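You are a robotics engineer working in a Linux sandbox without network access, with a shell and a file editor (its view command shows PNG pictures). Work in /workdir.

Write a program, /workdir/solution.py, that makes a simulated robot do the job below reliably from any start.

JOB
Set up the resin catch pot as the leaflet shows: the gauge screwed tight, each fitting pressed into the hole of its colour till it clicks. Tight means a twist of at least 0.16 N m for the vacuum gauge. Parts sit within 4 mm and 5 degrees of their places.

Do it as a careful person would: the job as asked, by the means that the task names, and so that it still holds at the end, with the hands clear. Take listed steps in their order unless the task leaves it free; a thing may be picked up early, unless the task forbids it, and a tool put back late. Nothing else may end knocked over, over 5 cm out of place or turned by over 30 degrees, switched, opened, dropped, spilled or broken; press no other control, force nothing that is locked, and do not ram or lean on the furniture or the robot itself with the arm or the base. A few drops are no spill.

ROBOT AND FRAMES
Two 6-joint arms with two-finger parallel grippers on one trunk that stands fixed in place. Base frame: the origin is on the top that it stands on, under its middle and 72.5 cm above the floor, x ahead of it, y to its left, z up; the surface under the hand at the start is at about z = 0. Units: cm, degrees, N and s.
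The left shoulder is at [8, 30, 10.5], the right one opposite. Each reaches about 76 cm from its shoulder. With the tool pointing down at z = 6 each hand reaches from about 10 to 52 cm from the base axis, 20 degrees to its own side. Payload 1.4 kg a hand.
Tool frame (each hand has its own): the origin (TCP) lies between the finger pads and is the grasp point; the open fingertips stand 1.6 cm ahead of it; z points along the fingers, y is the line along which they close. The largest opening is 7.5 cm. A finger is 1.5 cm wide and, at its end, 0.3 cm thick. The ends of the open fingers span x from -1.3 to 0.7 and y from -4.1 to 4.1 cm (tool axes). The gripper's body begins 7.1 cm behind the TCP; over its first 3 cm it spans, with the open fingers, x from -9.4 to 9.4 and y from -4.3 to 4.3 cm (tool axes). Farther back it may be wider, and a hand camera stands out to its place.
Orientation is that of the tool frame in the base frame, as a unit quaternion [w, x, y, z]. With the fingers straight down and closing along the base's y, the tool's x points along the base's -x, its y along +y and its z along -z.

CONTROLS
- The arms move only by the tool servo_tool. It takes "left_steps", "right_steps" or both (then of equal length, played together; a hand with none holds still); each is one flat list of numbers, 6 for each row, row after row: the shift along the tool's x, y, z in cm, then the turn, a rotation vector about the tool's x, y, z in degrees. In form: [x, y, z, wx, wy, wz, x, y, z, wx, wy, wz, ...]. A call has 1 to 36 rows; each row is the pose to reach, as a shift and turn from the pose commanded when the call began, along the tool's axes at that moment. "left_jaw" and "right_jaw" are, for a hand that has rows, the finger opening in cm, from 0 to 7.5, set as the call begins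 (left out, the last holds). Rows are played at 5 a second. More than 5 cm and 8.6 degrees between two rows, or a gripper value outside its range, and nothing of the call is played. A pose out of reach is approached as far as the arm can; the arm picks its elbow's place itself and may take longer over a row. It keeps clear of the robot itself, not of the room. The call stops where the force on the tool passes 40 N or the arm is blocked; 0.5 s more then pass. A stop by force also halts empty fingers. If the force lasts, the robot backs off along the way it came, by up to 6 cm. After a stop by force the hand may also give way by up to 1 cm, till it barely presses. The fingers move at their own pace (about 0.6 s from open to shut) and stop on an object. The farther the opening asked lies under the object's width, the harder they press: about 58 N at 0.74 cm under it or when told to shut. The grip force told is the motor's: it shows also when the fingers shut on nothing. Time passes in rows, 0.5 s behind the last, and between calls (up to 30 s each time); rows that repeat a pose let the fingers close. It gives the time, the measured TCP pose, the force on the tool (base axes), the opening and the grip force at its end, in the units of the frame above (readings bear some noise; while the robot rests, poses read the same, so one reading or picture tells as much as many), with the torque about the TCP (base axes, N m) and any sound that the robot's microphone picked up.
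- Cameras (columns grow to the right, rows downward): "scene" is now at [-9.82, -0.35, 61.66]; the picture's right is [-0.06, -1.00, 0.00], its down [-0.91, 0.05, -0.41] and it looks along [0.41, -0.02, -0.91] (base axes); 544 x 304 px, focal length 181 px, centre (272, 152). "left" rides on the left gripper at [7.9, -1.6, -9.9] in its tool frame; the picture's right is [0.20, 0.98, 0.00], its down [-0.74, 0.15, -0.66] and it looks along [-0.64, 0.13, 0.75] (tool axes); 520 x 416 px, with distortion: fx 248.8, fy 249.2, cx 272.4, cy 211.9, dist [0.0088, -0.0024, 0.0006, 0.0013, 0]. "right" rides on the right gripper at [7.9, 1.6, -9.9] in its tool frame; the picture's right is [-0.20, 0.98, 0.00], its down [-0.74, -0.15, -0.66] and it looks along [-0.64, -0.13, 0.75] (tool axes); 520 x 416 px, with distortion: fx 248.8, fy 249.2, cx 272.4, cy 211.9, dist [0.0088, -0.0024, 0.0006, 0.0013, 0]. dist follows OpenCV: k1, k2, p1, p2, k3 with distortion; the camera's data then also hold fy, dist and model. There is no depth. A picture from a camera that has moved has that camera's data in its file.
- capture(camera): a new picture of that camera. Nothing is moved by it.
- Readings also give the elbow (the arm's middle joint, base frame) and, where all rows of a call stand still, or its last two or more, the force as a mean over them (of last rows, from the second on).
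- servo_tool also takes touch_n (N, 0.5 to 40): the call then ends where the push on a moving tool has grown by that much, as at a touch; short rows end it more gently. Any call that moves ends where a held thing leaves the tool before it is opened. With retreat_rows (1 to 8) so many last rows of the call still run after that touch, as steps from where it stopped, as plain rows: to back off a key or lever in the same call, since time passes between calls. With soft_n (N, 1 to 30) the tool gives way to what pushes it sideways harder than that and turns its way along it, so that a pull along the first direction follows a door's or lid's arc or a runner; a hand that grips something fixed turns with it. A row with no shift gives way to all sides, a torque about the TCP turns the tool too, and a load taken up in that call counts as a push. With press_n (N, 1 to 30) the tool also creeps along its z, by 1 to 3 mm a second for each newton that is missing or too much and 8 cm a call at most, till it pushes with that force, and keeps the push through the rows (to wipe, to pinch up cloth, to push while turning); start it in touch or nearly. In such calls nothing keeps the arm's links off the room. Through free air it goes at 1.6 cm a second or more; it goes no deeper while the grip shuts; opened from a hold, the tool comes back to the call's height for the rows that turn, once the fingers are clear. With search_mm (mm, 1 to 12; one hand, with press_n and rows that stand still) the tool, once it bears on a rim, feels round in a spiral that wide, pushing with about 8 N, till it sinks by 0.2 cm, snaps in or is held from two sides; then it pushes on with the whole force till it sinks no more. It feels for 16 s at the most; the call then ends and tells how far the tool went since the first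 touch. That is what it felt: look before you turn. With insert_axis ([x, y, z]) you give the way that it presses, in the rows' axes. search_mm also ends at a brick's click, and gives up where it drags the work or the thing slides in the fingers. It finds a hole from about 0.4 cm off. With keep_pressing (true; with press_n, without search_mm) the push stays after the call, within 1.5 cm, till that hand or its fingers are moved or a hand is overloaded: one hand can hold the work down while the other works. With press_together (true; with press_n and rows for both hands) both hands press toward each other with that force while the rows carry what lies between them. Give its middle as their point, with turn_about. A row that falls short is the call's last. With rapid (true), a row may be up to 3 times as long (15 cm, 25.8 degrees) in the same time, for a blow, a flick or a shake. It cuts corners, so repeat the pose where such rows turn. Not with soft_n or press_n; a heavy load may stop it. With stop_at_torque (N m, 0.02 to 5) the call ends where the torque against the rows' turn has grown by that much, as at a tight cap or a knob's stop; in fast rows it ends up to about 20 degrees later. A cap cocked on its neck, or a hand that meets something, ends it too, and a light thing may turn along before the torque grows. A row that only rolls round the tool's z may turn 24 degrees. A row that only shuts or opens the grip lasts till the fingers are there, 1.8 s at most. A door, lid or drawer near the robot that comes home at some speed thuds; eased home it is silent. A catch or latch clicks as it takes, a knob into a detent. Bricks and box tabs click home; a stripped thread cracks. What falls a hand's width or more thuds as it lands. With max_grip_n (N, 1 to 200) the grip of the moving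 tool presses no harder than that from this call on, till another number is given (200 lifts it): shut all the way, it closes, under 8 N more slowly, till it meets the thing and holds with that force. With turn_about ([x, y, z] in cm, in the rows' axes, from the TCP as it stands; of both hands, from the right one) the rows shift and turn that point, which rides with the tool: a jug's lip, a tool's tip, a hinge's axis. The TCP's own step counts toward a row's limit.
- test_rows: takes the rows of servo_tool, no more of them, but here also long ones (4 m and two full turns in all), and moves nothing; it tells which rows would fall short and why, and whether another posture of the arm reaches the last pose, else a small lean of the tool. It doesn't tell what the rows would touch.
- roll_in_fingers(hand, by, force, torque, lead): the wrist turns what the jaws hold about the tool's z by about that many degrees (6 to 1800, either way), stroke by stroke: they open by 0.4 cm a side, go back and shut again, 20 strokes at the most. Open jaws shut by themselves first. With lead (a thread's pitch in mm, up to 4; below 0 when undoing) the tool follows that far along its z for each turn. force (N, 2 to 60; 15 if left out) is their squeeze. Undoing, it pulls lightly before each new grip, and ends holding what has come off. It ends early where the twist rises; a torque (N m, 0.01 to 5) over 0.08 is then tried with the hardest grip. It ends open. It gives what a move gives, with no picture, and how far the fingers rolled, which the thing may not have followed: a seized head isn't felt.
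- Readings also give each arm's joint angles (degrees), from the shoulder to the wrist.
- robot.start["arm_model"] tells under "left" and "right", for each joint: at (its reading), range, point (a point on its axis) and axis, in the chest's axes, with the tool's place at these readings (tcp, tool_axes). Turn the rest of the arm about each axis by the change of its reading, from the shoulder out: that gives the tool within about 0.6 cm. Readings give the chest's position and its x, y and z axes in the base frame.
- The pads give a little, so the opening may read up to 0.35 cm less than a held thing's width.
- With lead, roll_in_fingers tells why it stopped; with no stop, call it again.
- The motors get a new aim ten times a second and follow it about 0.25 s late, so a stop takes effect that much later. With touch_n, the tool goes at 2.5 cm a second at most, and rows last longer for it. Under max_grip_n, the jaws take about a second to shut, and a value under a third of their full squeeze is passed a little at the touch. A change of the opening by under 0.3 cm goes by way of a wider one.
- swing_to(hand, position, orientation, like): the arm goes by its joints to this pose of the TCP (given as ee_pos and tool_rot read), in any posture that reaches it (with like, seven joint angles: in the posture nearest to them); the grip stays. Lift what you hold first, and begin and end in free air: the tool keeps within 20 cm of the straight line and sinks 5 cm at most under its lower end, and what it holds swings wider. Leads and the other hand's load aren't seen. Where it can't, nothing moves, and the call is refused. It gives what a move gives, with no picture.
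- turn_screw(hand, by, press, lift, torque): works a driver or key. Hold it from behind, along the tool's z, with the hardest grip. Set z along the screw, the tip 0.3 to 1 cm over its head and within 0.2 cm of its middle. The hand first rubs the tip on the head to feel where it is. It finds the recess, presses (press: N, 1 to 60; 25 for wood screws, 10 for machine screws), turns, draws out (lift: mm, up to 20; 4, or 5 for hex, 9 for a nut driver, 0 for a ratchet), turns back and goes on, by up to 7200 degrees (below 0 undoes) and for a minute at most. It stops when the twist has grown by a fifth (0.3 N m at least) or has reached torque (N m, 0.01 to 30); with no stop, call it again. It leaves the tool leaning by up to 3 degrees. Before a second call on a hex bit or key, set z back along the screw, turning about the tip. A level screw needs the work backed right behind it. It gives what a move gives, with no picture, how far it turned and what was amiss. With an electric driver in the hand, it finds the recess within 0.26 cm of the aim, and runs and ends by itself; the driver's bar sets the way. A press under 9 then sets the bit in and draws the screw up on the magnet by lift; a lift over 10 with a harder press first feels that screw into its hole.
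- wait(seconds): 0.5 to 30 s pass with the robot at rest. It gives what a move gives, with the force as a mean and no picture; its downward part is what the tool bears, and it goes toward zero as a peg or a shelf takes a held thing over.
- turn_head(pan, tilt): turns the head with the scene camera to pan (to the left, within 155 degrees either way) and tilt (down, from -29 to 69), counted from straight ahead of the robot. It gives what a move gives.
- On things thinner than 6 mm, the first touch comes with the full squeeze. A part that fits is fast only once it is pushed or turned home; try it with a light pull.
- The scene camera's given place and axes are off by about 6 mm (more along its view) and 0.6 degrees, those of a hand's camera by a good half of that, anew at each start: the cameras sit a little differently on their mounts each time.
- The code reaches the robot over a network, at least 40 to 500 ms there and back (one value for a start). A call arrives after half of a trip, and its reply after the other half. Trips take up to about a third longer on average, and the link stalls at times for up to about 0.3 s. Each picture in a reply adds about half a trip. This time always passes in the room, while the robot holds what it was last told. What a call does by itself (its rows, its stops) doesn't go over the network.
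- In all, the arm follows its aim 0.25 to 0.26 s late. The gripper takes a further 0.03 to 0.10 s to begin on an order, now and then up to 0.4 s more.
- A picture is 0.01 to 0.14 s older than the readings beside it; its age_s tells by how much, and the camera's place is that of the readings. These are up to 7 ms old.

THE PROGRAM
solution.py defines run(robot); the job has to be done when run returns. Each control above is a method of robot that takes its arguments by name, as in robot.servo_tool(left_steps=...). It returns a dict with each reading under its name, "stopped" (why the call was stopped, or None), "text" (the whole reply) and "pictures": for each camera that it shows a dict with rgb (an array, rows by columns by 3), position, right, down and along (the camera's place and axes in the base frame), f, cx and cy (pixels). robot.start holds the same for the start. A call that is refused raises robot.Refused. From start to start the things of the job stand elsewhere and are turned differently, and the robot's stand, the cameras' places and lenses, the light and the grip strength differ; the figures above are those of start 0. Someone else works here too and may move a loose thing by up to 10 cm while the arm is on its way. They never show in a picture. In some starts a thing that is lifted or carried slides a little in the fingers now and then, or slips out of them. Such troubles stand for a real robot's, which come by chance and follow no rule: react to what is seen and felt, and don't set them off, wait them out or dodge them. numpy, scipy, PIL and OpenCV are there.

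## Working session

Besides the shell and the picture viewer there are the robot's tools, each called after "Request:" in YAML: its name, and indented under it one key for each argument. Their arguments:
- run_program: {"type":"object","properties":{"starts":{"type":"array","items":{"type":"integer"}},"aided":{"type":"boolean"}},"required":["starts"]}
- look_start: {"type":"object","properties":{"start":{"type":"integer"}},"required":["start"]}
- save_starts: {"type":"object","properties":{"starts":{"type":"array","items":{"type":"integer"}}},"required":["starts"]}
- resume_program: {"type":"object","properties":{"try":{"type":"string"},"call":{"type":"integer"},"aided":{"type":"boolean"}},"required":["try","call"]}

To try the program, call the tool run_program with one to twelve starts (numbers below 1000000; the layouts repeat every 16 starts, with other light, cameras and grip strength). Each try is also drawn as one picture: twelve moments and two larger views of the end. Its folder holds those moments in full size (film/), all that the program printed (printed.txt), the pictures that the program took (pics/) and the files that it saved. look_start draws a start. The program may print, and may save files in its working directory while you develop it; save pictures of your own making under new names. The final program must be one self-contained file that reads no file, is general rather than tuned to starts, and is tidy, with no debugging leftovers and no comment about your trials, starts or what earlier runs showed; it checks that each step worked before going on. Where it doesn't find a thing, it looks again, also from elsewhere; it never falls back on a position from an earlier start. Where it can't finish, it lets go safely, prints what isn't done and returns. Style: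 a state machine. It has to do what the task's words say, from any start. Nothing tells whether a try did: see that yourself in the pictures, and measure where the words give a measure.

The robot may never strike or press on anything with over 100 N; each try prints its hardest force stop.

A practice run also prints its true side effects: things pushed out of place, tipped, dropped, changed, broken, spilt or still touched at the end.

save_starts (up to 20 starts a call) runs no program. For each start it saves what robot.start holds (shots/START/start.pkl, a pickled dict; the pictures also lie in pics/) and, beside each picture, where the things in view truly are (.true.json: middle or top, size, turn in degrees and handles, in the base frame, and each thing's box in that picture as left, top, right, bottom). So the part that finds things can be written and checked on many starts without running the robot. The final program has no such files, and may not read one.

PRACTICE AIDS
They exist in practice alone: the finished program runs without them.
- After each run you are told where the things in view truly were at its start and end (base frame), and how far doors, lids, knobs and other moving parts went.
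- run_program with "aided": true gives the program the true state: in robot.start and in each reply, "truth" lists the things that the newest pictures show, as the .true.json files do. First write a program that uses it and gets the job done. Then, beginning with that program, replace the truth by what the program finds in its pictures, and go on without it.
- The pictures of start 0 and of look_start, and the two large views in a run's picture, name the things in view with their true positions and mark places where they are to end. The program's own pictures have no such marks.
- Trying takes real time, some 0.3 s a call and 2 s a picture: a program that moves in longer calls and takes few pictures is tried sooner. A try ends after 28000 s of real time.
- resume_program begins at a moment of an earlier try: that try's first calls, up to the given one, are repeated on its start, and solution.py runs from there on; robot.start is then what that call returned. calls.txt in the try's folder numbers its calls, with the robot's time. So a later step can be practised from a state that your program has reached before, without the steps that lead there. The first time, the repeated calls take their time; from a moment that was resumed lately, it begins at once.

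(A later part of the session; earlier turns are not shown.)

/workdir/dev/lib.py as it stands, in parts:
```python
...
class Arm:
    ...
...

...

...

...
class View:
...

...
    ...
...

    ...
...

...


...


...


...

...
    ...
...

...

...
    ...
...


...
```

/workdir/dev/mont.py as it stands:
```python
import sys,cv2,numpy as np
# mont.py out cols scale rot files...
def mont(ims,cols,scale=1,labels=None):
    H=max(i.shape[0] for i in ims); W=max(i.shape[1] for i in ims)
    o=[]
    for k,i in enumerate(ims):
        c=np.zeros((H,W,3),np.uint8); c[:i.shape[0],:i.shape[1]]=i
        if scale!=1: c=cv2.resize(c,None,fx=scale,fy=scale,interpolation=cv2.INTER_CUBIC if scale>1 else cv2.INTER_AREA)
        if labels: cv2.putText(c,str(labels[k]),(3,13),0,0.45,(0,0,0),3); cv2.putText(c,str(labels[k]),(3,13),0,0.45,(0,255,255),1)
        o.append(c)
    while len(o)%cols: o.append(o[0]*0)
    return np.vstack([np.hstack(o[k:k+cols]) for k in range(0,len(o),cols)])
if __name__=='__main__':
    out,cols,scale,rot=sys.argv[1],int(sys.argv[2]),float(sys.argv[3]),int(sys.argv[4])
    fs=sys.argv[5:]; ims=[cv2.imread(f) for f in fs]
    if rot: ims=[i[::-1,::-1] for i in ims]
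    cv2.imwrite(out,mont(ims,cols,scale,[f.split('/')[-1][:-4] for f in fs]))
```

```bash
cd /workdir; mkdir -p src; cat > src/00_head.py <<'E'
"""Sets up the resin catch pot: liner cup, rim seal, lid, vacuum gauge, three fittings.

Lengths are in cm, angles in degrees, forces in N, all in the robot's base frame.
"""
import itertools
from dataclasses import dataclass, field

import cv2
import numpy as np
from scipy import ndimage, sparse
from scipy.sparse.csgraph import connected_components
from scipy.spatial.transform import Rotation


class Setback(Exception):
    """A step did not work and may be tried again."""


# ---------------------------------------------------------------- geometry

UP = np.array([0.0, 0.0, 1.0])
FINGERS_DOWN = np.diag([-1.0, 1.0, -1.0])
norm = np.linalg.norm


def unit(v):
    return v / np.maximum(norm(v, axis=-1, keepdims=True), 1e-9)


def about_axis(index, angle):
    """Rotation matrices about a coordinate axis."""
    c, s = np.cos(np.radians(angle)), np.sin(np.radians(angle))
    i, j = (index + 1) % 3, (index + 2) % 3
    m = np.zeros(np.shape(angle) + (3, 3))
    m[..., index, index] = 1
    m[..., i, i] = m[..., j, j] = c
    m[..., i, j], m[..., j, i] = -s, s
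    return m


def rot_x(angle):
    return about_axis(0, angle)


def rot_y(angle):
    return about_axis(1, angle)


def rot_z(angle):
    return about_axis(2, angle)


def rotation(vector):
    return Rotation.from_rotvec(vector, degrees=True).as_matrix()


def turn_of(matrix):
    return Rotation.from_matrix(matrix).as_rotvec(degrees=True)


def angle_between(a, b):
    return np.degrees(np.arccos(np.clip(unit(a) @ unit(b), -1, 1)))


def aligning(a, b):
    """The smallest rotation that takes direction a to direction b."""
    return rotation(unit(np.cross(a, b)) * angle_between(a, b))


def across(axis):
    """Two unit vectors square to an axis and to each other."""
    first = unit(np.cross(axis, np.eye(3)[np.argmin(np.abs(axis))]))
    return first, np.cross(axis, first)


def heading(v):
    return np.degrees(np.arctan2(v[..., 1], v[..., 0]))


def level(angle):
    """The horizontal unit vector of a heading."""
    return rot_z(angle)[..., 0]


def wrapped(angle):
    return (angle + 180) % 360 - 180


def skew(v):
    return np.cross(np.eye(3), v[..., None, :])


def attitude(yaw, pitch, roll=0.0):
    """Tool axes with the fingers leaning by pitch from straight down toward the heading yaw."""
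    return rot_z(yaw) @ rot_y(-pitch) @ FINGERS_DOWN @ rot_z(roll)


@dataclass
class Pose:
    """A place p and axes R; both may also be stacks."""
    p: np.ndarray
    R: np.ndarray

    def __getitem__(self, index):
        return Pose(self.p[index], self.R[index])

    def at(self, local):
        return self.p + self.R @ np.asarray(local, float)

    def local(self, points):
        return (points - self.p) @ self.R

    def shifted(self, shift):
        return Pose(self.p + shift, self.R)

    def turned(self, matrix, centre):
        return Pose(centre + matrix @ (self.p - centre), matrix @ self.R)

    def toward(self, other, shares):
        """The poses at these shares of the straight way to another."""
        shares = np.asarray(shares)[:, None]
        return Pose(self.p + shares * (other.p - self.p), rotation(shares * turn_of(other.R @ self.R.T)) @ self.R)

    def gap(self, other):
        """Distance and angle to another pose."""
        return norm(other.p - self.p), norm(turn_of(other.R @ self.R.T))
E
cat > src/10_kin.py <<'E'
# ---------------------------------------------------------------- kinematics

SIDE = {"left": 1, "right": -1}
LOWEST = np.array([-148.0, -88, -88, -178, -88, -118])
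HIGHEST = np.array([148.0, 118, 85, -2, 88, 118])
JOINT_AXES = (2, 1, 1, 1, 0, 2)
LINKS = np.array([[2, 0, 0], [0, 0, 26.4], [24.5, 0, 6], [0, 0, -7.4], [0, 0, 0], [-4.4, 0, -16.63]])
LINK_WEIGHTS = np.array([0, 14.7, 9.8, 4.6, 3.9, 8.8])


def arm_base(side):
    return np.array([6.0, 30.0 * SIDE[side], 10.5])


def chain(side, q):
    """Tool pose, joint places and joint axes for joint angles q (or a stack of them)."""
    p, R = np.broadcast_to(arm_base(side), q.shape[:-1] + (3,)), np.eye(3)
    places, axes = [], []
    for joint, index in enumerate(JOINT_AXES):
        R = R @ about_axis(index, q[..., joint])
        places.append(p)
        axes.append(R[..., index])
        p = p + R @ LINKS[joint]
    return Pose(p, R @ FINGERS_DOWN), np.stack(places, -2), np.stack(axes, -2)


def forward(side, q):
    return chain(side, q)[0]


def inverse(side, pose):
    """Joint angles for a tool pose (or a stack of them); NaN where it is out of reach."""
    wrist = pose.at(LINKS[5]) - arm_base(side)
    swivel = heading(wrist)
    m = rot_z(-swivel) @ pose.R @ FINGERS_DOWN
    pitch = np.arctan2(m[..., 0, 2], m[..., 2, 2])
    lean = -np.arcsin(np.clip(m[..., 1, 2], -1, 1))
    roll = np.arctan2(m[..., 1, 0], m[..., 1, 1])
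    out = norm(wrist[..., :2], axis=-1) - LINKS[0, 0] - LINKS[3, 2] * np.sin(pitch)
    high = wrist[..., 2] - LINKS[3, 2] * np.cos(pitch)
    upper, fore = norm(LINKS[1]), norm(LINKS[2])
    cosine = (out ** 2 + high ** 2 - upper ** 2 - fore ** 2) / (2 * upper * fore)
    bend = np.arccos(np.where(np.abs(cosine) < 0.985, cosine, np.nan))
    shoulder = np.arctan2(out, high) - np.arctan2(fore * np.sin(bend), upper + fore * np.cos(bend))
    elbow = bend - np.arctan2(LINKS[2, 0], LINKS[2, 2])
    return np.degrees(np.stack([np.radians(swivel), shoulder, elbow, pitch - shoulder - elbow, lean, roll], -1))


def joint_room(q):
    """How far the joints are from their nearest limit; very negative where there is no solution."""
    return np.nan_to_num(np.minimum(q - LOWEST, HIGHEST - q), nan=-99).min(-1)


def jacobian(side, q, point):
    """Shift (cm) of a point of the hand and turn (degrees) of the hand for a degree of each joint."""
    _, places, axes = chain(side, q)
    return np.vstack([np.radians(np.cross(axes, point - places)).T, axes.T])


def weight_torques(side, q):
    """The torque (N m) of the arm's own weight on each joint."""
    pose, places, axes = chain(side, q)
    ends = np.concatenate([places[..., 1:, :], (places[..., 5, :] + 14 * pose.R[..., 2])[..., None, :]], -2)
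    weights = LINK_WEIGHTS[:, None]
    beyond = np.triu(np.ones((6, 6)))
    lever = beyond @ (weights * (places + ends) / 2) - beyond @ weights * places
    return (np.cross(lever, -UP) * axes).sum(-1) / 100


class ArmErrors:
    """How an arm and its camera truly lie against their readings.

    Rows of values: joint offsets, gain errors, sag under weight, shift and turn of the camera's mount.
    """
    EXPECTED = np.array([[0.0] * 6, [0.0] * 6, [0, 0.04, 0.08, 0.3, 0.4, 0], [0.0] * 6])
    SPREAD = np.array([[2.5] * 6, [0.6] * 6, [0.01, 0.03, 0.05, 0.15, 0.2, 0.01], [0.4] * 3 + [0.35] * 3])
    MIDDLE = np.array([0.0, 20, 0, -40, 0, 0])
    BACKLASH = np.array([0.17, 0.15, 0.15, 0.15, 0.14, 0.1])

    def __init__(self, side):
        self.side = side
        self.values = self.EXPECTED.copy()

    def joint_errors(self, q, drive, values=None):
        offset, gain, sag, _ = self.values if values is None else values
        load = weight_torques(self.side, q)
        leaning = np.tanh(load / 0.15)
        slack = self.BACKLASH * (leaning - (1 - np.abs(leaning)) * drive)
        return offset + gain * np.sin(np.radians(q - self.MIDDLE)) + sag * load + slack

    def tool(self, q, drive, values=None):
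        return forward(self.side, q + self.joint_errors(q, drive, values))

    def mount(self, told, values=None):
        slip = (self.values if values is None else values)[3]
        return Pose(told.p + slip[:3], rotation(slip[3:]) @ told.R)

    def readings_for(self, pose, drive=0.0):
        """What the joints read when the tool truly has this pose."""
        true = inverse(self.side, pose)
        return true - self.joint_errors(true - self.joint_errors(true, drive), drive)
E
cat > src/20_arm.py <<'E'
# ---------------------------------------------------------------- moving an arm

STIFFNESS = np.radians([80.0, 80, 80, 10, 10, 10])      # N m for a degree that a joint trails its aim
FRICTION_LAG = np.array([0.45, 1.1, 0.85, 1.35, 0.85, 0.85])
WIDE = 7.5


class Arm:
    """One arm, moved by true poses. Its aim leads each joint by as much as friction holds it back."""

    def __init__(self, robot, side):
        self.robot, self.side = robot, side
        self.base = arm_base(side)
        self.errors = ArmErrors(side)
        self.drive = np.zeros(6)
        self.lag = np.stack([np.zeros(6), FRICTION_LAG], 1)
        self.lag_doubt = np.tile(np.diag([0.5, 0.1]), (6, 1, 1))
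        self.sounds = ""
        self.load = None
        self.q = None
        self.read(robot.start)
        self.aim, self.aim_known = self.q.copy(), False
        tool, camera = forward(side, self.q), told_pose(robot.start["pictures"][side])
        self.told_mount = Pose(tool.local(camera.p), tool.R.T @ camera.R)

    def read(self, reply):
        sign, angles = SIDE[self.side], reply[self.side + "_joint angles"]
        q = np.array([-sign * angles[0], angles[1], angles[3] - 90, angles[4] - 90,
                      sign * (angles[5] - 90), sign * angles[6]])
        if self.q is not None:
            self.drive = np.clip(self.drive + (q - self.q) / 0.2, -1, 1)
        self.q = q
        self.width = reply[self.side + "_width"]
        self.squeeze = reply[self.side + "_finger_force"]
        self.force = np.array(reply[self.side + "_wrist_force"])
        self.torque = np.array(reply[self.side + "_wrist_torque"])
        self.sounds += "".join(line for line in reply["text"].lower().splitlines() if "sound" in line or "heard" in line)

    @property
    def pose(self):
        return self.errors.tool(self.q, self.drive)

    @property
    def mount(self):
        return self.errors.mount(self.told_mount)

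    def look(self):
        return View(self.robot.capture(camera=self.side)["pictures"][self.side], self)

    def fix_aim(self):
        """Gives the motors an absolute aim, from which later rows can be counted. Needs free air."""
        aim = np.clip(self.aim, LOWEST + 2, HIGHEST - 2)
        pose = forward(self.side, aim)
        self.read(self.robot.swing_to(hand=self.side, position=pose.p.tolist(),
                                      orientation=np.roll(Rotation.from_matrix(pose.R).as_quat(), 1).tolist()))
        self.aim, self.aim_known = aim, True
        self.lag_doubt[:, 0, 0] += 0.5

    def play(self, aims, jaw=None, **options):
        """Plays a list of joint aims as rows of servo_tool."""
        rows = [self.aim]
        for aim in np.clip(aims, LOWEST, HIGHEST):
            far, turn = forward(self.side, rows[-1]).gap(forward(self.side, aim))
            rows += list(np.linspace(rows[-1], aim, 2 + int(max(far / 4.6, turn / 8.0)))[1:])
        for first in range(1, len(rows), 36):
            batch = np.array(rows[first:first + 36])
            start, poses = forward(self.side, self.aim), forward(self.side, batch)
            steps = np.hstack([start.local(poses.p), turn_of(start.R.T @ poses.R)])
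            arguments = {self.side + "_steps": steps.ravel().tolist(), **options}
            if jaw is not None:
                arguments[self.side + "_jaw"] = float(np.clip(jaw, 0, WIDE))
            reply = self.robot.servo_tool(**arguments)
            self.read(reply)
            self.aim = batch[-1]
            if reply["stopped"]:
                self.aim, self.aim_known = self.q + self.lag[:, 0], False
                raise Setback(f"the {self.side} arm was stopped: {reply['stopped']}")

    def lead(self, direction):
        return self.lag[:, 0] + self.lag[:, 1] * direction

    def learn_lag(self, travel, direction):
        """A Kalman step for each joint's lag: its middle, and half the width of its friction band."""
        self.lag_doubt[:, 0, 0] += 0.002 + (np.abs(travel).max() / 70) ** 2
        self.lag_doubt[:, 1, 1] += 0.0005 + (np.abs(travel).max() / 400) ** 2
        for joint in np.flatnonzero((direction != 0) & (np.abs(travel) > 0.25)):
            row, doubt = np.array([1.0, direction[joint]]), self.lag_doubt[joint]
            gain = doubt @ row / (row @ doubt @ row + 0.02)
            self.lag[joint] += gain * (self.aim[joint] - self.q[joint] - row @ self.lag[joint])
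            self.lag_doubt[joint] = doubt - np.outer(gain, row @ doubt)
        self.lag[:, 1] = np.clip(self.lag[:, 1], 0.3 * FRICTION_LAG, 2.5 * FRICTION_LAG)

    def follow(self, path, free=True, **options):
        """Takes the joints along a list of readings; free says that the hand touches nothing."""
        start, before, aims = self.q, self.q, []
        pull = np.clip((self.aim - self.q - self.lag[:, 0]) / self.lag[:, 1], -1, 1)
        run = np.zeros(6)
        for q in path:
            pull = np.clip(pull + (q - before) / 0.08, -1, 1)
            run = np.where(run * (q - before) < 0, 0, run) + q - before
            aims.append(q + self.lead(pull))
            before = q
        self.play(aims + aims[-1:], **options)
        direction = np.sign(run) * (np.abs(run) > 0.6)
        self.drive = np.where(direction != 0, direction, self.drive)
        if free:
            travel = self.q - start
            self.learn_lag(travel, np.where(np.abs(path[-1] - start) < 0.6, np.sign(travel), direction))

    def path_to(self, goal, speed):
        """Readings along the straight way to a pose, at about speed cm a row and easing in and out."""
        start = self.pose
        far, turn = start.gap(goal)
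        count = 1 + int(1.3 * max(far / speed, turn / (2.3 * speed)))
        even = np.arange(1, count + 1) / count
        path = self.errors.readings_for(start.toward(goal, even - 0.08 * np.sin(2 * np.pi * even)), self.drive)
        if np.isnan(path).any():
            raise Setback(f"the {self.side} arm cannot reach that far")
        last_step = path[-1] - (path[-3] if count > 2 else self.q)
        path[-1] = self.errors.readings_for(goal, np.clip(self.drive + last_step / 0.2, -1, 1))
        return path

    def move(self, goal, speed=3.0, free=True, **options):
        self.follow(self.path_to(goal, speed), free, **options)

    def sweep(self, goal, **options):
        """Goes to joint readings, all joints evenly."""
        count = 2 + int(np.abs((goal - self.q) * [1.2, 1.2, 1, 1, 1, 1]).max() / 5)
        even = np.arange(1, count + 1) / count
        self.follow(self.q + np.outer(even - 0.08 * np.sin(2 * np.pi * even), goal - self.q), **options)

    def settle(self, goal, point=(0, 0, 0), within=0.1, tries=6):
        """Nudges the joints till a point of the tool frame is where it would be in the goal pose."""
        for _ in range(tries):
            pose = self.pose
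            miss = np.r_[goal.at(point) - pose.at(point), turn_of(goal.R @ pose.R.T)]
            log("settle", miss, self.aim - self.q)  #DBG
            if norm(miss[:3]) < within and norm(miss[3:]) < max(0.8, 6 * within):
                return
            weights = np.array([1, 1, 1, 0.1, 0.1, 0.1])
            slope = weights[:, None] * jacobian(self.side, self.q, pose.at(point))
            used = np.ones(6, bool)
            for least in (0.06, 0.12, 0.16):
                step = np.linalg.solve((slope * used).T @ (slope * used) + 0.002 * np.eye(6), (slope * used).T @ (weights * miss))
                used = np.abs(step) >= min(least, np.abs(step).max())
            step = used * np.sign(step) * np.maximum(np.abs(step), 0.16)
            self.follow(self.q + np.outer([0.5, 1.0], step))

    def set_jaw(self, width, grip=200.0):
        self.play([self.aim] * (7 if grip < 200 else 3), jaw=width, max_grip_n=grip)
E
cat > src/30_view.py <<'E'
# ---------------------------------------------------------------- pictures and self-calibration

def told_pose(picture):
    axes = np.column_stack([picture["right"], picture["down"], picture["along"]])
    return Pose(np.array(picture["position"], float), Rotation.from_matrix(axes).as_matrix())


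class View:
    """A picture with its camera's pose."""

    def __init__(self, picture, arm=None, pose=None):
        self.rgb = np.ascontiguousarray(picture["rgb"], np.uint8)
        self.size = np.array(self.rgb.shape[1::-1])
        self.focal = np.array([picture["f"], picture.get("fy", picture["f"])])
        self.centre = np.array([picture["cx"], picture["cy"]]) - 0.5
        self.dist = np.array(picture.get("dist", np.zeros(5)), float)
        self.pose = pose or told_pose(picture)
        self.side = arm.side if arm else None
        if arm:
            self.q, self.drive, self.width = arm.q, arm.drive, arm.width
            self.place(arm)

    def place(self, arm):
        self.tool, mount = arm.errors.tool(self.q, self.drive), arm.mount
        self.pose = Pose(self.tool.at(mount.p), self.tool.R @ mount.R)

    def bent(self, flat):
        """What the lens adds to ideal image coordinates."""
        k1, k2, p1, p2, k3 = self.dist
        x, y = flat[..., 0], flat[..., 1]
        r2 = np.minimum(x * x + y * y, 3.0)
        radial = r2 * (k1 + r2 * (k2 + r2 * k3))
        return np.stack([x * radial + 2 * p1 * x * y + p2 * (r2 + 2 * x * x),
                         y * radial + 2 * p2 * x * y + p1 * (r2 + 2 * y * y)], -1)

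    def project(self, points):
        local = self.pose.local(points)
        flat = np.clip(local[..., :2] / np.maximum(local[..., 2:], 1e-3), -8, 8)
        return (flat + self.bent(flat)) * self.focal + self.centre

    def flat(self, pixels):
        seen = (np.asarray(pixels, float) - self.centre) / self.focal
        return seen - self.bent(seen - self.bent(seen))

    def rays(self, pixels):
        flat = self.flat(pixels)
        return unit(np.concatenate([flat, np.ones_like(flat[..., :1])], -1)) @ self.pose.R.T

    def on_level(self, pixels, height):
        """Where the rays of these pixels meet a horizontal plane."""
        rays = self.rays(pixels)
        return self.pose.p + rays * (height - self.pose.p[2]) / np.minimum(rays[..., 2:], -1e-3)

    def frames(self, pixels, margin=2):
        return ((pixels >= margin) & (pixels <= self.size - 1 - margin)).all(-1)


def features(view):
    """SIFT features off the dark gripper: pixels and descriptors."""
    grey = cv2.cvtColor(view.rgb, cv2.COLOR_RGB2GRAY)
    dark = cv2.morphologyEx((grey < 0.45 * np.median(grey)).astype(np.uint8), cv2.MORPH_OPEN, np.ones((7, 7)))
    mask = 1 - cv2.dilate(dark, np.ones((13, 13)))
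    points, words = cv2.SIFT_create(1800, contrastThreshold=0.008, enable_precise_upscale=True).detectAndCompute(grey, mask)
    if words is None:
        return np.zeros((1, 2)), np.zeros((1, 128), np.float32)
    return np.array([point.pt for point in points]), np.sqrt(words / np.maximum(words.sum(1, keepdims=True), 1))


def matches(flat_a, words_a, flat_b, words_b):
    """Index pairs of features that two pictures share."""
    likeness = words_a @ words_b.T
    a, b = np.arange(len(words_a)), likeness.argmax(1)
    best, mutual = likeness[a, b], likeness[a, b] >= likeness.max(0)[b]
    likeness[a, b] = 0
    good = mutual & (1 - best < 0.56 * (1 - likeness.max(1))) & (norm(flat_a - flat_b[b], axis=1) > 0.012)
    a, b = a[good], b[good]
    if len(a) >= 16:
        _, agree = cv2.findEssentialMat(flat_a[a], flat_b[b], np.eye(3), cv2.USAC_MAGSAC, 0.999, 0.004)
        if agree is not None and agree.sum() >= 16:
            return np.column_stack([a, b])[agree[:, 0] > 0]
    return np.zeros((0, 2), int)


def block_rows(blocks, columns, count):
    """A sparse matrix with one block in each block row."""
    shape = (blocks.shape[0] * blocks.shape[1], count * blocks.shape[2])
    return sparse.bsr_matrix((blocks, columns, np.arange(len(blocks) + 1)), shape=shape).tocsr()


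class Calibration:
    """Bundle adjustment of the survey pictures, tied to the arms' kinematics and to the table top."""
    PIXEL = 0.0016                                      # spread of a feature, in focal lengths
    HAND_SPREAD = np.array([0.06] * 3 + [0.12] * 3)
    HEAD_SPREAD = np.array([1.0] * 3 + [0.8] * 3)

    def __init__(self, views, arms):
        self.views, self.arms = views, arms
        found = [features(view) for view in views]
        flats = [view.flat(pixels) for view, (pixels, _) in zip(views, found)]
        first = np.cumsum([0] + [len(flat) for flat in flats])
        pairs = np.vstack([matches(flats[a], found[a][1], flats[b], found[b][1]) + first[[a, b]]
                           for a, b in itertools.combinations(range(len(views)), 2)])
        graph = sparse.coo_matrix((np.ones(len(pairs)), pairs.T), shape=(first[-1],) * 2)
        self.track = connected_components(graph, directed=False)[1]
        self.camera = np.repeat(np.arange(len(views)), np.diff(first))
        self.flat = np.vstack(flats)
        self.points = np.zeros((self.track.max() + 1, 3))
        self.keep(np.ones(len(self.track), bool), 2)
        self.told = Pose(np.array([view.pose.p for view in views]), np.array([view.pose.R for view in views]))
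        self.poses = self.told
        self.values = np.array([arm.errors.values for arm in arms])

    def keep(self, good, least):
        good = good & (np.bincount(self.track[good], minlength=len(self.points))[self.track] >= least)
        kept, self.track = np.unique(self.track[good], return_inverse=True)
        self.camera, self.flat, self.points = self.camera[good], self.flat[good], self.points[kept]

    def summed(self, terms):
        total = np.zeros((len(self.points),) + terms.shape[1:])
        np.add.at(total, self.track, terms)
        return total

    def triangulate(self):
        poses = self.poses[self.camera]
        rays = unit(np.einsum("nij,nj->ni", poses.R, np.column_stack([self.flat, np.ones(len(self.flat))])))
        sideways = np.eye(3) - 0.998 * rays[:, :, None] * rays[:, None]
        self.points = np.linalg.solve(self.summed(sideways), self.summed(sideways @ (poses.p + 40 * rays)[..., None]))[..., 0]

    def pose_misfit(self, values):
        """How far each camera pose is from where the kinematics put it."""
        p, R = self.told.p.copy(), self.told.R.copy()
        for arm, own_values in zip(self.arms, values):
            own = [index for index, view in enumerate(self.views) if view.side == arm.side]
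            tool = arm.errors.tool(np.array([self.views[index].q for index in own]),
                                   np.array([self.views[index].drive for index in own]), own_values)
            mount = arm.errors.mount(arm.told_mount, own_values)
            p[own], R[own] = tool.at(mount.p), tool.R @ mount.R
        spread = np.array([self.HAND_SPREAD if view.side else self.HEAD_SPREAD for view in self.views])
        return (np.hstack([self.poses.p - p, turn_of(self.poses.R @ R.transpose(0, 2, 1))]) / spread).ravel()

    def step(self, tolerance, table_band):
        """One Gauss-Newton step; gives each feature's miss in spreads."""
        poses, count = self.poses[self.camera], len(self.points)
        offset, into = self.points[self.track] - poses.p, poses.R.transpose(0, 2, 1)
        local = np.einsum("nij,nj->ni", into, offset)
        depth = np.maximum(local[:, 2:], 1.0)
        miss = (local[:, :2] / depth - self.flat) / self.PIXEL
        weight = 1 / np.sqrt(1 + (miss ** 2).sum(1, keepdims=True) / tolerance ** 2)
        lens = np.concatenate([np.tile(np.eye(2), (len(depth), 1, 1)), -(local[:, :2] / depth)[..., None]], 2)
        slope = (weight / depth / self.PIXEL)[..., None] * lens @ into
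        by_pose = block_rows(np.concatenate([-slope, np.radians(slope @ skew(offset))], 2), self.camera, len(self.views))
        by_point = block_rows(slope, self.track, count)
        residual = (weight * miss).ravel()
        firmness = self.summed(slope.transpose(0, 2, 1) @ slope) + 0.005 * np.eye(3)
        self.point_spread = np.sqrt(np.trace(np.linalg.inv(firmness), axis1=1, axis2=2))
        x, y, z = self.points.T
        on_table = (np.abs(z) < table_band) & (x > 8) & (x < 65) & (np.abs(y) < 36) & (self.point_spread < 0.4)
        table_pull = on_table / (0.15 ** 2 + 4 * z ** 2)
        firmness[:, 2, 2] += table_pull
        point_pull = by_point.T @ residual + np.outer(table_pull * z, UP).ravel()
        give = block_rows(np.linalg.inv(firmness), np.arange(count), count)
        coupling = by_pose.T @ by_point

        misfit = self.pose_misfit(self.values)
        nudges = 0.01 * np.eye(self.values.size).reshape((-1,) + self.values.shape)
        spread = np.ravel([self.HAND_SPREAD if view.side else self.HEAD_SPREAD for view in self.views])
        tie = np.column_stack([np.diag(1 / spread)] + [(self.pose_misfit(self.values + n) - misfit) / 0.01 for n in nudges])
        prior = np.tile(ArmErrors.SPREAD.ravel() ** -2, len(self.arms))
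        matrix = tie.T @ tie + np.diag(np.r_[np.zeros(len(spread)), prior])
        matrix[:len(spread), :len(spread)] += (by_pose.T @ by_pose - coupling @ give @ coupling.T).toarray()
        pull = tie.T @ misfit + np.r_[by_pose.T @ residual - coupling @ (give @ point_pull),
                                      prior * (self.values - ArmErrors.EXPECTED).ravel()]
        pose_step, value_step = np.split(-np.linalg.solve(matrix, pull), [len(spread)])
        point_step = -(give @ (point_pull + coupling.T @ pose_step)).reshape(-1, 3)
        pose_step = pose_step.reshape(-1, 6)
        self.poses = Pose(self.poses.p + pose_step[:, :3], rotation(pose_step[:, 3:]) @ self.poses.R)
        self.points = self.points + point_step / np.maximum(1, norm(point_step, axis=1, keepdims=True) / 8)
        self.values = self.values + value_step.reshape(self.values.shape)
        self.dbg = (on_table.sum(), misfit.reshape(-1, 6).std(0), np.median(norm(miss, axis=1)), len(miss))  #DBG
        return norm(miss, axis=1)

    def solve(self):
        """Corrects the arms and the views; gives the points of the room that were seen well."""
        for tolerance in (30, 8, 3):
            self.triangulate()
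            for _ in range(6):
                miss = self.step(tolerance, 0)
        self.keep(miss < 5, 2)
        for table_band in (0, 0, 0.8, 0.8, 0.5, 0.5, 0.3, 0.3):
            miss = self.step(1.2, table_band)
        self.keep(miss < 2.5, 3)
        self.step(1.2, 0.3)
        for arm, values in zip(self.arms, self.values):
            arm.errors.values = values
        for index, view in enumerate(self.views):
            view.pose = self.poses[index]
        log("calibration", self.dbg, "\n", self.values.reshape(2, -1))  #DBG
        return self.points[self.point_spread < 0.5]
E
cat > dev/hooks.py <<'E'
import pickle as _pk, builtins as _bi, traceback as _tb
np.set_printoptions(precision=2,suppress=True,linewidth=220)
_REC=[]; _T=[0.0]; _LOGF=['log.txt']; _KEEP={}
def log(*a):
    with open(_LOGF[0],'a') as f: _bi.print(f'[{len(_REC)} {_T[0]:.0f}s]',*[round(float(x),2) if isinstance(x,(float,np.floating)) else x for x in a],file=f)
def print(*a): log('PRINT',*a)
class _Spy:
    def __init__(s,r): s._r=r; s.start=r.start; s.Refused=r.Refused
    def __getattr__(s,n):
        f=getattr(s._r,n)
        def g(**k):
            try: d=f(**k)
            except s.Refused as e: _REC.append((n,k,str(e))); log('REFUSED',n,e); raise
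            _REC.append((n,k,d)); _T[0]=d.get('time_s',_T[0])
            ex=[l for l in d['text'].splitlines() if not l.startswith(('time_s','left_','right_','chest','head pan','taken','left joints allow','right joints allow'))]
            if ex or d['stopped']: log('REPLY',n,d['stopped'],ex)
            return d
        return g
def truth_of(d,name): return [t for t in d.get('truth',[]) if t['name']==name]
_run=run
def run(robot):
    try: _run(_Spy(robot))
    except Exception: log(_tb.format_exc()); _bi.print(_tb.format_exc()[-600:]); raise
    finally:
        _pk.dump((robot.start,_REC),open('rec.pkl','wb')); _pk.dump(_KEEP,open('keep.pkl','wb'))
E
cat > build.sh <<'E'
#!/bin/bash
# build.sh dev [exp.py] | final
cd /workdir
join(){ for f in "$@"; do cat $f; echo; echo; done; }
if [ "$1" = final ]; then join src/*.py | grep -v '#DBG' | sed -e :a -e '/^\n*$/{$d;N;ba' -e '}' > solution.py
else (echo "def run(robot): pass"; join src/*.py dev/hooks.py) > dev/lib.py; [ "$1" = lib ] || join src/*.py $2 dev/hooks.py > solution.py; fi
python3 -m py_compile solution.py
E
chmod +x build.sh
cat > dev/e1.py <<'E'
def cam_pose(arm,target,yaw,pitch,dist,row=.42):
    R=attitude(yaw,pitch); m=arm.mount; d=R@m.R@unit(np.array([0,-row,1.]))
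    return Pose(np.array(target)-d*dist-R@m.p,R)
def run(robot):
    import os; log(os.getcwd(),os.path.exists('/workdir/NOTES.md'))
    arms=[Arm(robot,s) for s in SIDE]; L,Rr=arms; rng=np.random.default_rng(0)
    park=lambda a: a.sweep(inverse(a.side,Pose(np.array([30,48.*SIDE[a.side],22]),attitude(35*SIDE[a.side],25))))
    for a in arms:
        a.move(Pose(np.array([36,29.*SIDE[a.side],20]),attitude(0,25))); a.fix_aim(); park(a)
    robot.turn_head(pan=0,tilt=55); views=[View(robot.capture(camera='scene')['pictures']['scene'])]
    for a in arms:
        s=SIDE[a.side]; n=0
        while n<12:
            p=np.array([rng.uniform(12,44),s*rng.uniform(-8,26),rng.uniform(13.5,22)])
            g=Pose(p,attitude(heading(p-a.base),rng.uniform(-5,35))@rot_x(rng.uniform(-20,20))@rot_z(rng.uniform(-80,80)))
            if joint_room(inverse(a.side,a.pose.toward(g,np.linspace(.1,1,10)))).min()<2: continue
            c=g.at(a.mount.p); v=g.R@[-.3,.06*s,.95]; t=c-v*c[2]/v[2]
            if not(12<t[0]<46 and -18<t[1]<20): continue
            a.move(g,jaw=0.3); log('moved',g.p-a.pose.p,turn_of(g.R@a.pose.R.T)); views.append(a.look()); n+=1
        park(a)
    pts=Calibration(views,arms).solve()
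    close=[]
    def tour(a,name,t,specs):
        t=np.array(t,float); h=heading(t-a.base)
        for dy,pitch,dist in specs:
            g=cam_pose(a,t,h+dy,pitch,dist); q=a.errors.readings_for(g)
            log(name,g.p,joint_room(q))
            if joint_room(q)<1 or g.p[2]<(10.8 if name in('pot','cup') else 6.5): continue
            hi=lambda P:Pose(np.r_[P.p[:2],max(P.p[2],13)],P.R)
            try:
                a.move(hi(a.pose)); a.move(hi(g)); a.move(g,1.5); a.settle(g)
            except Setback as e: log(e); continue
            close.append((name,a.look()))
    tour(L,'pot',[25.8,16.4,6],[(0,0,19),(-40,15,19),(40,25,22)])
    tour(L,'cup',[40.8,11.1,4],[(0,0,18),(25,15,19)])
    L.move(Pose(np.array([35,20,20.]),attitude(0,25))); park(L)
    tour(Rr,'seal',[19.7,-2.7,1],[(-30,0,17),(-50,25,17)])
    tour(Rr,'lid',[40.5,-2.1,1.5],[(-20,0,17),(-30,25,15),(-45,35,14)])
    tour(Rr,'red',[47.7,-17.2,2.3],[(-10,10,15),(-20,25,13),(-30,35,12)])
    tour(Rr,'valve',[55.1,-21.6,2],[(-10,25,14),(-20,35,13)])
    tour(Rr,'gauge',[34.7,-28.4,2.6],[(0,0,15),(0,25,13),(0,38,12)])
    tour(Rr,'blue',[13.3,-20.9,2.3],[(0,-10,17),(-50,5,16)])
    Rr.move(Pose(np.array([20,-20,16.]),Rr.pose.R)); park(Rr)
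    # one hand seen by the other
    Rr.sweep(Rr.errors.readings_for(cam_pose(Rr,[26,14,25],65,62,36)))
    for jaw in (7.5,2.0):
      for yaw in (-115,-70,-25,20,65):
        L.sweep(L.errors.readings_for(Pose(np.array([26,14,15.])-4.4*level(yaw),attitude(yaw,0))),jaw=jaw)
        v=Rr.look(); v.other=L.pose; v.own=L.look() if yaw==-25 else None; close.append(('hand',v))
    park(Rr); park(L)
    pack=lambda v:{k:((x.p,x.R) if isinstance(x,Pose) else pack(x) if isinstance(x,View) else x) for k,x in vars(v).items()}
    _KEEP.update(close=[(n,pack(v)) for n,v in close],views=[pack(v) for v in views],pts=pts,values=[a.errors.values for a in arms])
    # stiffness: press the shut fingers on the table
    g=Pose(np.array([36,36,5.]),attitude(10,10)); L.move(g,jaw=0); L.settle(g)
    for z in (3,2.5,2,1.8,1.6,1.4,1.2,1.0):
        L.move(Pose(np.array([36,36,z]),g.R),.5,free=z>2); log('z',z,L.pose.p,L.aim-L.q,L.force)
    a0=L.aim.copy(); J=jacobian('left',L.q,L.pose.p)
    for F in (0,5,10,15,20,25,10,0):
        L.play([a0+np.degrees(J[:3]).T@[0,0,-F/100]/STIFFNESS]*5)
        log('F',F,L.pose.p,'lag',L.aim-L.q,L.force,L.torque,'tau',np.degrees(J[:3]).T@L.force/100+J[3:].T@L.torque)
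    L.move(g)
E
./build.sh dev dev/e1.py
```

```text
(no output)
```

Request:
run_program:
  starts: [0]
  aided: true

```text
start 0: the program ran to its end; ended at 419 s after 226 calls; force stops 0; side effects: none; picture: runs/006_start0/film.png
truly, at the start (base frame, cm): catch pot middle [25.8, 16.4, 4.3], turned -88.0 degrees; liner cup middle [40.8, 11.1, 3.3], turned -144.0 degrees; rim seal middle [19.7, -2.7, 0.7], turned 24.0 degrees; pot lid middle [40.5, -2.1, 1.7], turned -88.0 degrees; vacuum gauge middle [34.7, -28.4, 2.4], turned -71.0 degrees; hose tail middle [47.7, -17.2, 2.3], turned -96.0 degrees; hose tail middle [13.3, -20.9, 2.3], turned -79.0 degrees; bleed valve middle [55.1, -21.6, 1.8], turned 9.0 degrees; fittings block middle [31.8, -17.5, 0.9], turned -90.0 degrees; balsa core block middle [31.8, -44.5, 1.0], turned -93.0 degrees; leaflet middle [59.5, 13.0, 13.3], turned -90.0 degrees; foam core block middle [20.8, -54.0, 1.0], turned -95.0 degrees; plywood hard point middle [9.8, -44.5, 1.0], turned -94.0 degrees; cover nut middle [22.8, 60.0, 1.2], turned -90.0 degrees; light cover middle [36.8, 66.0, 1.0], turned -90.0 degrees; plywood hard point middle [9.8, -54.0, 1.0], turned -86.0 degrees
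truly, at the end (base frame, cm): catch pot middle [25.8, 16.4, 4.3], turned -88.0 degrees; liner cup middle [40.8, 11.1, 3.3], turned -144.0 degrees; rim seal middle [19.7, -2.7, 0.7], turned 24.0 degrees; pot lid middle [40.5, -2.1, 1.7], turned -88.0 degrees; vacuum gauge middle [34.7, -28.4, 2.4], turned -71.0 degrees; hose tail middle [47.7, -17.2, 2.3], turned -96.0 degrees; hose tail middle [13.3, -20.9, 2.3], turned -79.0 degrees; bleed valve middle [55.1, -21.6, 1.8], turned 9.0 degrees; balsa core block middle [31.8, -44.5, 1.0], turned -93.0 degrees; balsa core block middle [31.8, -54.0, 1.0], turned -87.0 degrees; foam core block middle [20.8, -44.5, 1.0], turned -85.0 degrees; foam core block middle [20.8, -54.0, 1.0], turned -95.0 degrees; plywood hard point middle [9.8, -44.5, 1.0], turned -94.0 degrees; plywood hard point middle [9.8, -54.0, 1.0], turned -86.0 degrees; leaflet middle [59.5, 13.0, 13.3], turned -90.0 degrees; cover nut middle [24.8, 66.0, 1.2], turned -90.0 degrees
```

```bash
cd /workdir; f=$(ls -d runs/* | tail -1)/log.txt; grep -v -E "settle|moved" $f | cut -c1-230; grep moved $f | sed -n 8,14p; grep settle $f | head -24;  grep -c settle $f
```

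```text
[0 0s] /workdir/runs/006_start0 True
[58 126s] calibration (np.int64(9), array([0.61, 0.44, 0.75, 0.92, 0.64, 0.86]), np.float64(0.49309936459692083), 5312) 
 [[-0.35  0.57 -0.2  -1.08  0.21 -2.84  0.07  0.06  0.45  0.27  0.2   0.22  0.    0.05  0.08  0.3   0.38  0.    0.3   0.05 -0.27  0.21 -0.33  0.04]
 [-0.18  0.67 -0.76  0.25  0.03  3.88 -0.06  0.35  0.72  0.46 -0.36  0.12  0.    0.05  0.07  0.2   0.43  0.    0.1   0.23  0.64  0.44  0.36 -0.11]]
[58 126s] pot [27.99 15.42 13.88] 8.0
[66 143s] pot [26.28 16.28 14.22] 17.77
[70 148s] pot [22.55 16.34 16.32] 15.5
[74 155s] cup [43.38 10.25 10.93] -8.18
[74 155s] cup [41.06 11.51 12.22] 20.29
[81 169s] seal [22.42 -1.64  7.81] 19.49
[91 186s] seal [19.56 -3.36  8.38] 37.57
[101 200s] lid [43.4  -1.74  8.31] -99.0
[101 200s] lid [41.66 -2.67  7.41] 40.06
[109 213s] lid [41.21 -3.    6.9 ] 48.08
[119 227s] red [ 50.32 -17.63   7.74] 14.22
[120 229s] the right arm cannot reach that far
[120 229s] red [ 50.06 -18.21   6.74] 43.3
[125 236s] red [ 49.81 -18.67   6.49] 56.92
[125 236s] valve [ 56.83 -22.43   7.18] 34.55
[130 244s] valve [ 56.51 -22.76   6.79] 53.4
[140 258s] gauge [ 38.19 -28.95   7.51] 20.27
[148 271s] gauge [ 37.15 -29.15   7.04] 51.38
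[157 284s] gauge [ 36.92 -29.24   6.91] 40.03
[163 292s] blue [ 16.27 -18.16   8.52] 14.3
[168 301s] blue [ 15.95 -21.52   8.42] 19.1
[210 395s] z 3 [36.04 35.96  3.17] [ 0.04  1.3   0.79 -1.43 -0.61  0.4 ] [0.  0.1 0.9]
[211 396s] z 2.5 [36.09 35.98  2.52] [ 0.16  1.1   0.91 -1.37 -0.59  0.69] [ 1.  -0.2  2.7]
[212 398s] z 2 [35.97 35.96  1.96] [ 0.13  1.2   0.66 -1.27 -0.59  0.69] [ 0.1 -0.2  1.7]
[213 399s] z 1.8 [35.99 35.96  1.79] [ 0.15  1.27  0.64 -1.22 -0.59  0.69] [-0.7 -0.7  1.6]
[214 400s] z 1.6 [36.02 35.97  1.65] [ 0.15  1.25  0.81 -1.37 -0.59  0.69] [-0.1 -1.1  2.2]
[215 401s] z 1.4 [36.03 35.97  1.33] [ 0.15  1.03  0.79 -1.22 -0.59  0.69] [ 0.6 -0.4  2.2]
[216 402s] z 1.2 [36.05 35.98  1.15] [ 0.15  1.11  0.75 -1.17 -0.59  0.69] [ 0.3 -0.3  2.2]
[217 404s] z 1.0 [36.02 35.97  0.98] [ 0.15  1.2   0.72 -1.22 -0.59  0.69] [-0.5 -0.1  1.9]
[218 405s] F 0 [36.01 36.    0.98] lag [ 0.05  1.2   0.72 -1.22 -0.49  0.69] [ 1.  -0.4  2.1] [0.02 0.09 0.03] tau [-0.15 -0.6  -0.72 -0.14 -0.06  0.05]
[219 407s] F 5 [35.9  35.98  0.82] lag [ 0.05  2.13  1.25 -1.   -0.53  0.67] [-0.5 -0.1  9.7] [ 0.08  0.09 -0.02] tau [-0.02 -2.65 -1.99  0.19  0.07 -0.03]
[220 409s] F 10 [35.88 35.98  0.77] lag [ 0.05  3.05  2.08 -0.98 -0.46  0.65] [-1.3  0.1 14.4] [ 0.08  0.12 -0.02] tau [ 0.09 -3.9  -2.79  0.41  0.13 -0.05]
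[221 411s] F 15 [35.82 35.97  0.73] lag [ 0.05  4.07  2.8  -0.96 -0.39  0.64] [ 2.4  0.1 20.3] [ 0.06  0.13 -0.05] tau [-0.16 -5.92 -5.42 -0.5  -0.04 -0.03]
[222 412s] F 20 [35.75 35.95  0.64] lag [ 0.05  5.    3.53 -0.94 -0.32  0.62] [ 0.3 -0.2 23. ] [ 0.08  0.1  -0.02] tau [-0.1  -6.52 -5.33  0.   -0.01 -0.01]
[223 414s] F 25 [35.5  35.9   0.33] lag [ 0.05  5.62  4.06 -0.92 -0.26  0.6 ] [ 0.   0.6 26.9] [ 0.07  0.1  -0.06] tau [ 0.12 -7.62 -6.19  0.03  0.11 -0.09]
[224 416s] F 10 [35.88 35.97  0.77] lag [ 0.05  3.05  2.08 -0.98 -0.36  0.65] [-0.3 -1.6 16.2] [ 0.04  0.07 -0.04] tau [-0.5  -4.51 -3.47  0.2  -0.25  0.03]
[225 418s] F 0 [35.96 35.98  0.86] lag [ 0.05  1.1   0.52 -1.02 -0.49  0.59] [-2.3  0.1  5. ] [ 0.07 -0.05  0.  ] tau [ 0.17 -1.28 -0.43  0.5   0.14 -0.04]
[23 48s] moved [-0.07  0.13 -0.17] [0.28 0.27 0.37]
[25 52s] moved [ 0.09 -0.05  0.29] [-0.74 -0.5   0.06]
[27 55s] moved [ 0.05 -0.13 -0.  ] [ 0.12  0.29 -0.29]
[29 59s] moved [ 0.04  0.09 -0.19] [-0.03 -0.35 -0.11]
[31 65s] moved [0.18 0.11 0.05] [-0.22  0.3   0.33]
[34 73s] moved [-0.01 -0.01  0.07] [0.14 0.27 0.  ]
[36 77s] moved [ 0.13  0.03 -0.12] [-0.26 -0.16  0.  ]
[61 137s] settle [-0.02  0.05  0.1  -0.09 -0.37  0.25] [-0.25 -1.72  1.33  1.05  0.98 -0.55]
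[62 138s] settle [ 0.   -0.06  0.17 -0.45 -0.37  0.22] [-0.15 -1.55  1.12  1.05  0.68  0.9 ]
[63 140s] settle [ 0.13 -0.11  0.2  -0.5  -0.45 -0.14] [-0.15 -1.5   0.82  1.05  0.68  0.47]
[64 141s] settle [ 0.09 -0.08  0.12 -0.38 -0.26 -0.25] [-0.25 -1.42 -1.28  1.15  0.68  0.37]
[65 143s] settle [-0.   -0.03  0.01 -0.21 -0.06 -0.05] [-0.25 -1.31 -1.08  1.02  0.78 -0.48]
[69 148s] settle [-0.    0.07  0.06 -0.18 -0.16  0.21] [ 0.51  0.65 -1.2   1.22  0.8  -0.75]
[73 155s] settle [ 0.04  0.02 -0.06 -0.03  0.17  0.1 ] [-0.36  0.57  1.1   1.23  0.95  0.91]
[77 161s] settle [ 0.12 -0.05 -0.01 -0.28 -0.52 -0.05] [ 0.44  0.95  1.32 -1.93 -1.06 -0.72]
[78 162s] settle [-0.07  0.05  0.02 -0.04 -0.08 -0.05] [ 0.42  0.95  1.18 -1.62 -1.04 -0.69]
[84 177s] settle [-0.1  -0.35  0.03 -0.02 -0.1  -0.52] [-0.5   1.04  1.14 -1.36  0.92  0.61]
[85 179s] settle [-0.06 -0.02  0.41  0.4  -0.37  0.19] [-0.41 -0.99  0.82 -0.85  0.92 -0.91]
[86 180s] settle [ 0.02  0.17  0.37  0.83 -0.65  0.59] [-0.31 -1.22  0.82  0.83  0.92 -0.61]
[87 181s] settle [ 0.03  0.17  0.36  0.76 -0.61  0.46] [ 0.06 -1.01  0.72 -0.97  0.92  0.88]
[88 183s] settle [-0.22 -0.25 -0.   -0.16 -0.13  0.36] [ 0.06 -0.95 -1.27 -0.87  0.82  0.79]
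[89 184s] settle [-0.01  0.07  0.29  0.53 -0.54  0.34] [ 0.16 -0.97  0.92 -0.87  0.92  0.9 ]
[94 192s] settle [ 0.13  0.13  0.03  0.33 -0.05  0.29] [ 0.31  1.13  0.84 -1.64 -1.01 -0.54]
[95 193s] settle [ 0.08 -0.11  0.03 -0.1   0.37  0.  ] [ 0.11  1.13  0.74 -1.25 -0.81  0.81]
[96 195s] settle [ 0.03 -0.13  0.22  0.24  0.33 -0.27] [-0.19  0.73  0.74 -1.05 -0.81  0.61]
[97 196s] settle [ 0.05 -0.12  0.03 -0.08  0.36 -0.28] [-0.41 -1.36  0.74  1.    0.9   0.61]
[98 197s] settle [ 0.07 -0.11  0.03 -0.03  0.3  -0.48] [-0.43 -1.33  0.74  0.98  0.61  0.41]
[99 199s] settle [ 0.03 -0.1   0.03 -0.07  0.29 -0.29] [-0.33 -1.33  0.74  0.98  0.61 -0.73]
[104 207s] settle [ 0.04  0.02  0.21  0.3  -0.18 -0.29] [-0.34  1.28  0.55 -1.22  0.93  0.45]
[105 209s] settle [ 0.04  0.01  0.14  0.19 -0.11 -0.2 ] [-0.22 -0.94  0.55 -1.22  0.91 -0.88]
[106 210s] settle [ 0.01 -0.03  0.13  0.06 -0.09 -0.22] [-0.12 -0.94  0.55 -1.12  0.81 -0.88]
67
```

```bash
cd /workdir/dev; cat > ut.py <<'E'
import sys,pickle,glob,json,time
sys.path.insert(0,'/workdir/dev')
import lib
from lib import *
from builtins import print
from mont import mont
lib._LOGF[0]='/dev/stdout'
def unpack(d):
    v=View.__new__(View)
    for k,x in d.items(): setattr(v,k,Pose(*x) if isinstance(x,tuple) else unpack(x) if isinstance(x,dict) else x)
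    return v
def crop(v,c,rad,size=460,img=None,flip=True):
    u=v.project(np.array(c,float)); r=rad*v.focal[0]/v.pose.local(np.array(c,float))[2]; s=size/(2*r)*(-1 if flip and v.side else 1)
    M=np.array([[s,0,size/2-s*u[0]],[0,s,size/2-s*u[1]]])
    return cv2.warpAffine(v.rgb[...,::-1] if img is None else img,M,(size,size),flags=cv2.INTER_CUBIC),M
def dots(im,M,px,col=(0,255,0),r=1):
    for p in np.reshape(px,(-1,2))@M[:,:2].T+M[:,2]:
        if np.all(np.abs(p)<1e4): cv2.circle(im,(int(p[0]*16),int(p[1]*16)),int(r*16),col,-1,cv2.LINE_AA,4)
def out(ims,cols,scale=1,labels=None,name='a'): cv2.imwrite(f'/workdir/tmp/{name}.png',mont(ims,cols,scale,labels))
E
cat > t.py <<'E'
from ut import *
K=pickle.load(open('../runs/006_start0/keep.pkl','rb')); P=K['pts']
T=P[(P[:,0]<50)&(abs(P[:,1])<36)&(P[:,2]<2.5)]; print(len(P),np.sort(T[:,2]))
C=[(n,unpack(d)) for n,d in K['close']]
tr=dict(pot=([25.8,16.4,5],11),cup=([40.8,11.1,3.3],5),seal=([19.7,-2.7,.7],9),lid=([40.5,-2.1,1.5],9),red=([47.7,-17.2,2.3],3),valve=([55.1,-21.6,1.8],3),gauge=([34.7,-28.4,2.6],3.5),blue=([13.3,-20.9,2.3],3))
out([crop(v,*tr[n],size=370)[0] for n,v in C if n in tr],5,1,[f'{i} {n}' for i,(n,v) in enumerate(C)])
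out([crop(v,[26,14,23],15,370)[0] for n,v in C if n=='hand'],5,name='b')
E
python3 t.py
```

```text
966 [-1.36 -1.28 -1.27 -1.2  -1.19 -1.18 -1.17 -1.11 -1.07 -1.05 -1.01 -1.01 -0.96 -0.86 -0.86 -0.85 -0.84 -0.83 -0.83 -0.82 -0.82 -0.8  -0.8  -0.8  -0.77 -0.77 -0.74 -0.72 -0.72 -0.72 -0.69 -0.68 -0.67 -0.65 -0.64 -0.57
 -0.57 -0.56 -0.49 -0.46 -0.46 -0.46 -0.46 -0.45 -0.41 -0.23 -0.22 -0.22 -0.22 -0.16 -0.15 -0.04  0.09  0.23  0.33  0.34  0.34  0.4   0.45  0.58  0.6   0.62  0.66  0.69  0.69  0.72  0.73  0.77  0.79  0.8   0.84  0.85
  0.88  0.97  0.98  0.98  1.01  1.01  1.02  1.03  1.04  1.07  1.14  1.15  1.17  1.2   1.21  1.27  2.06  2.37]
```

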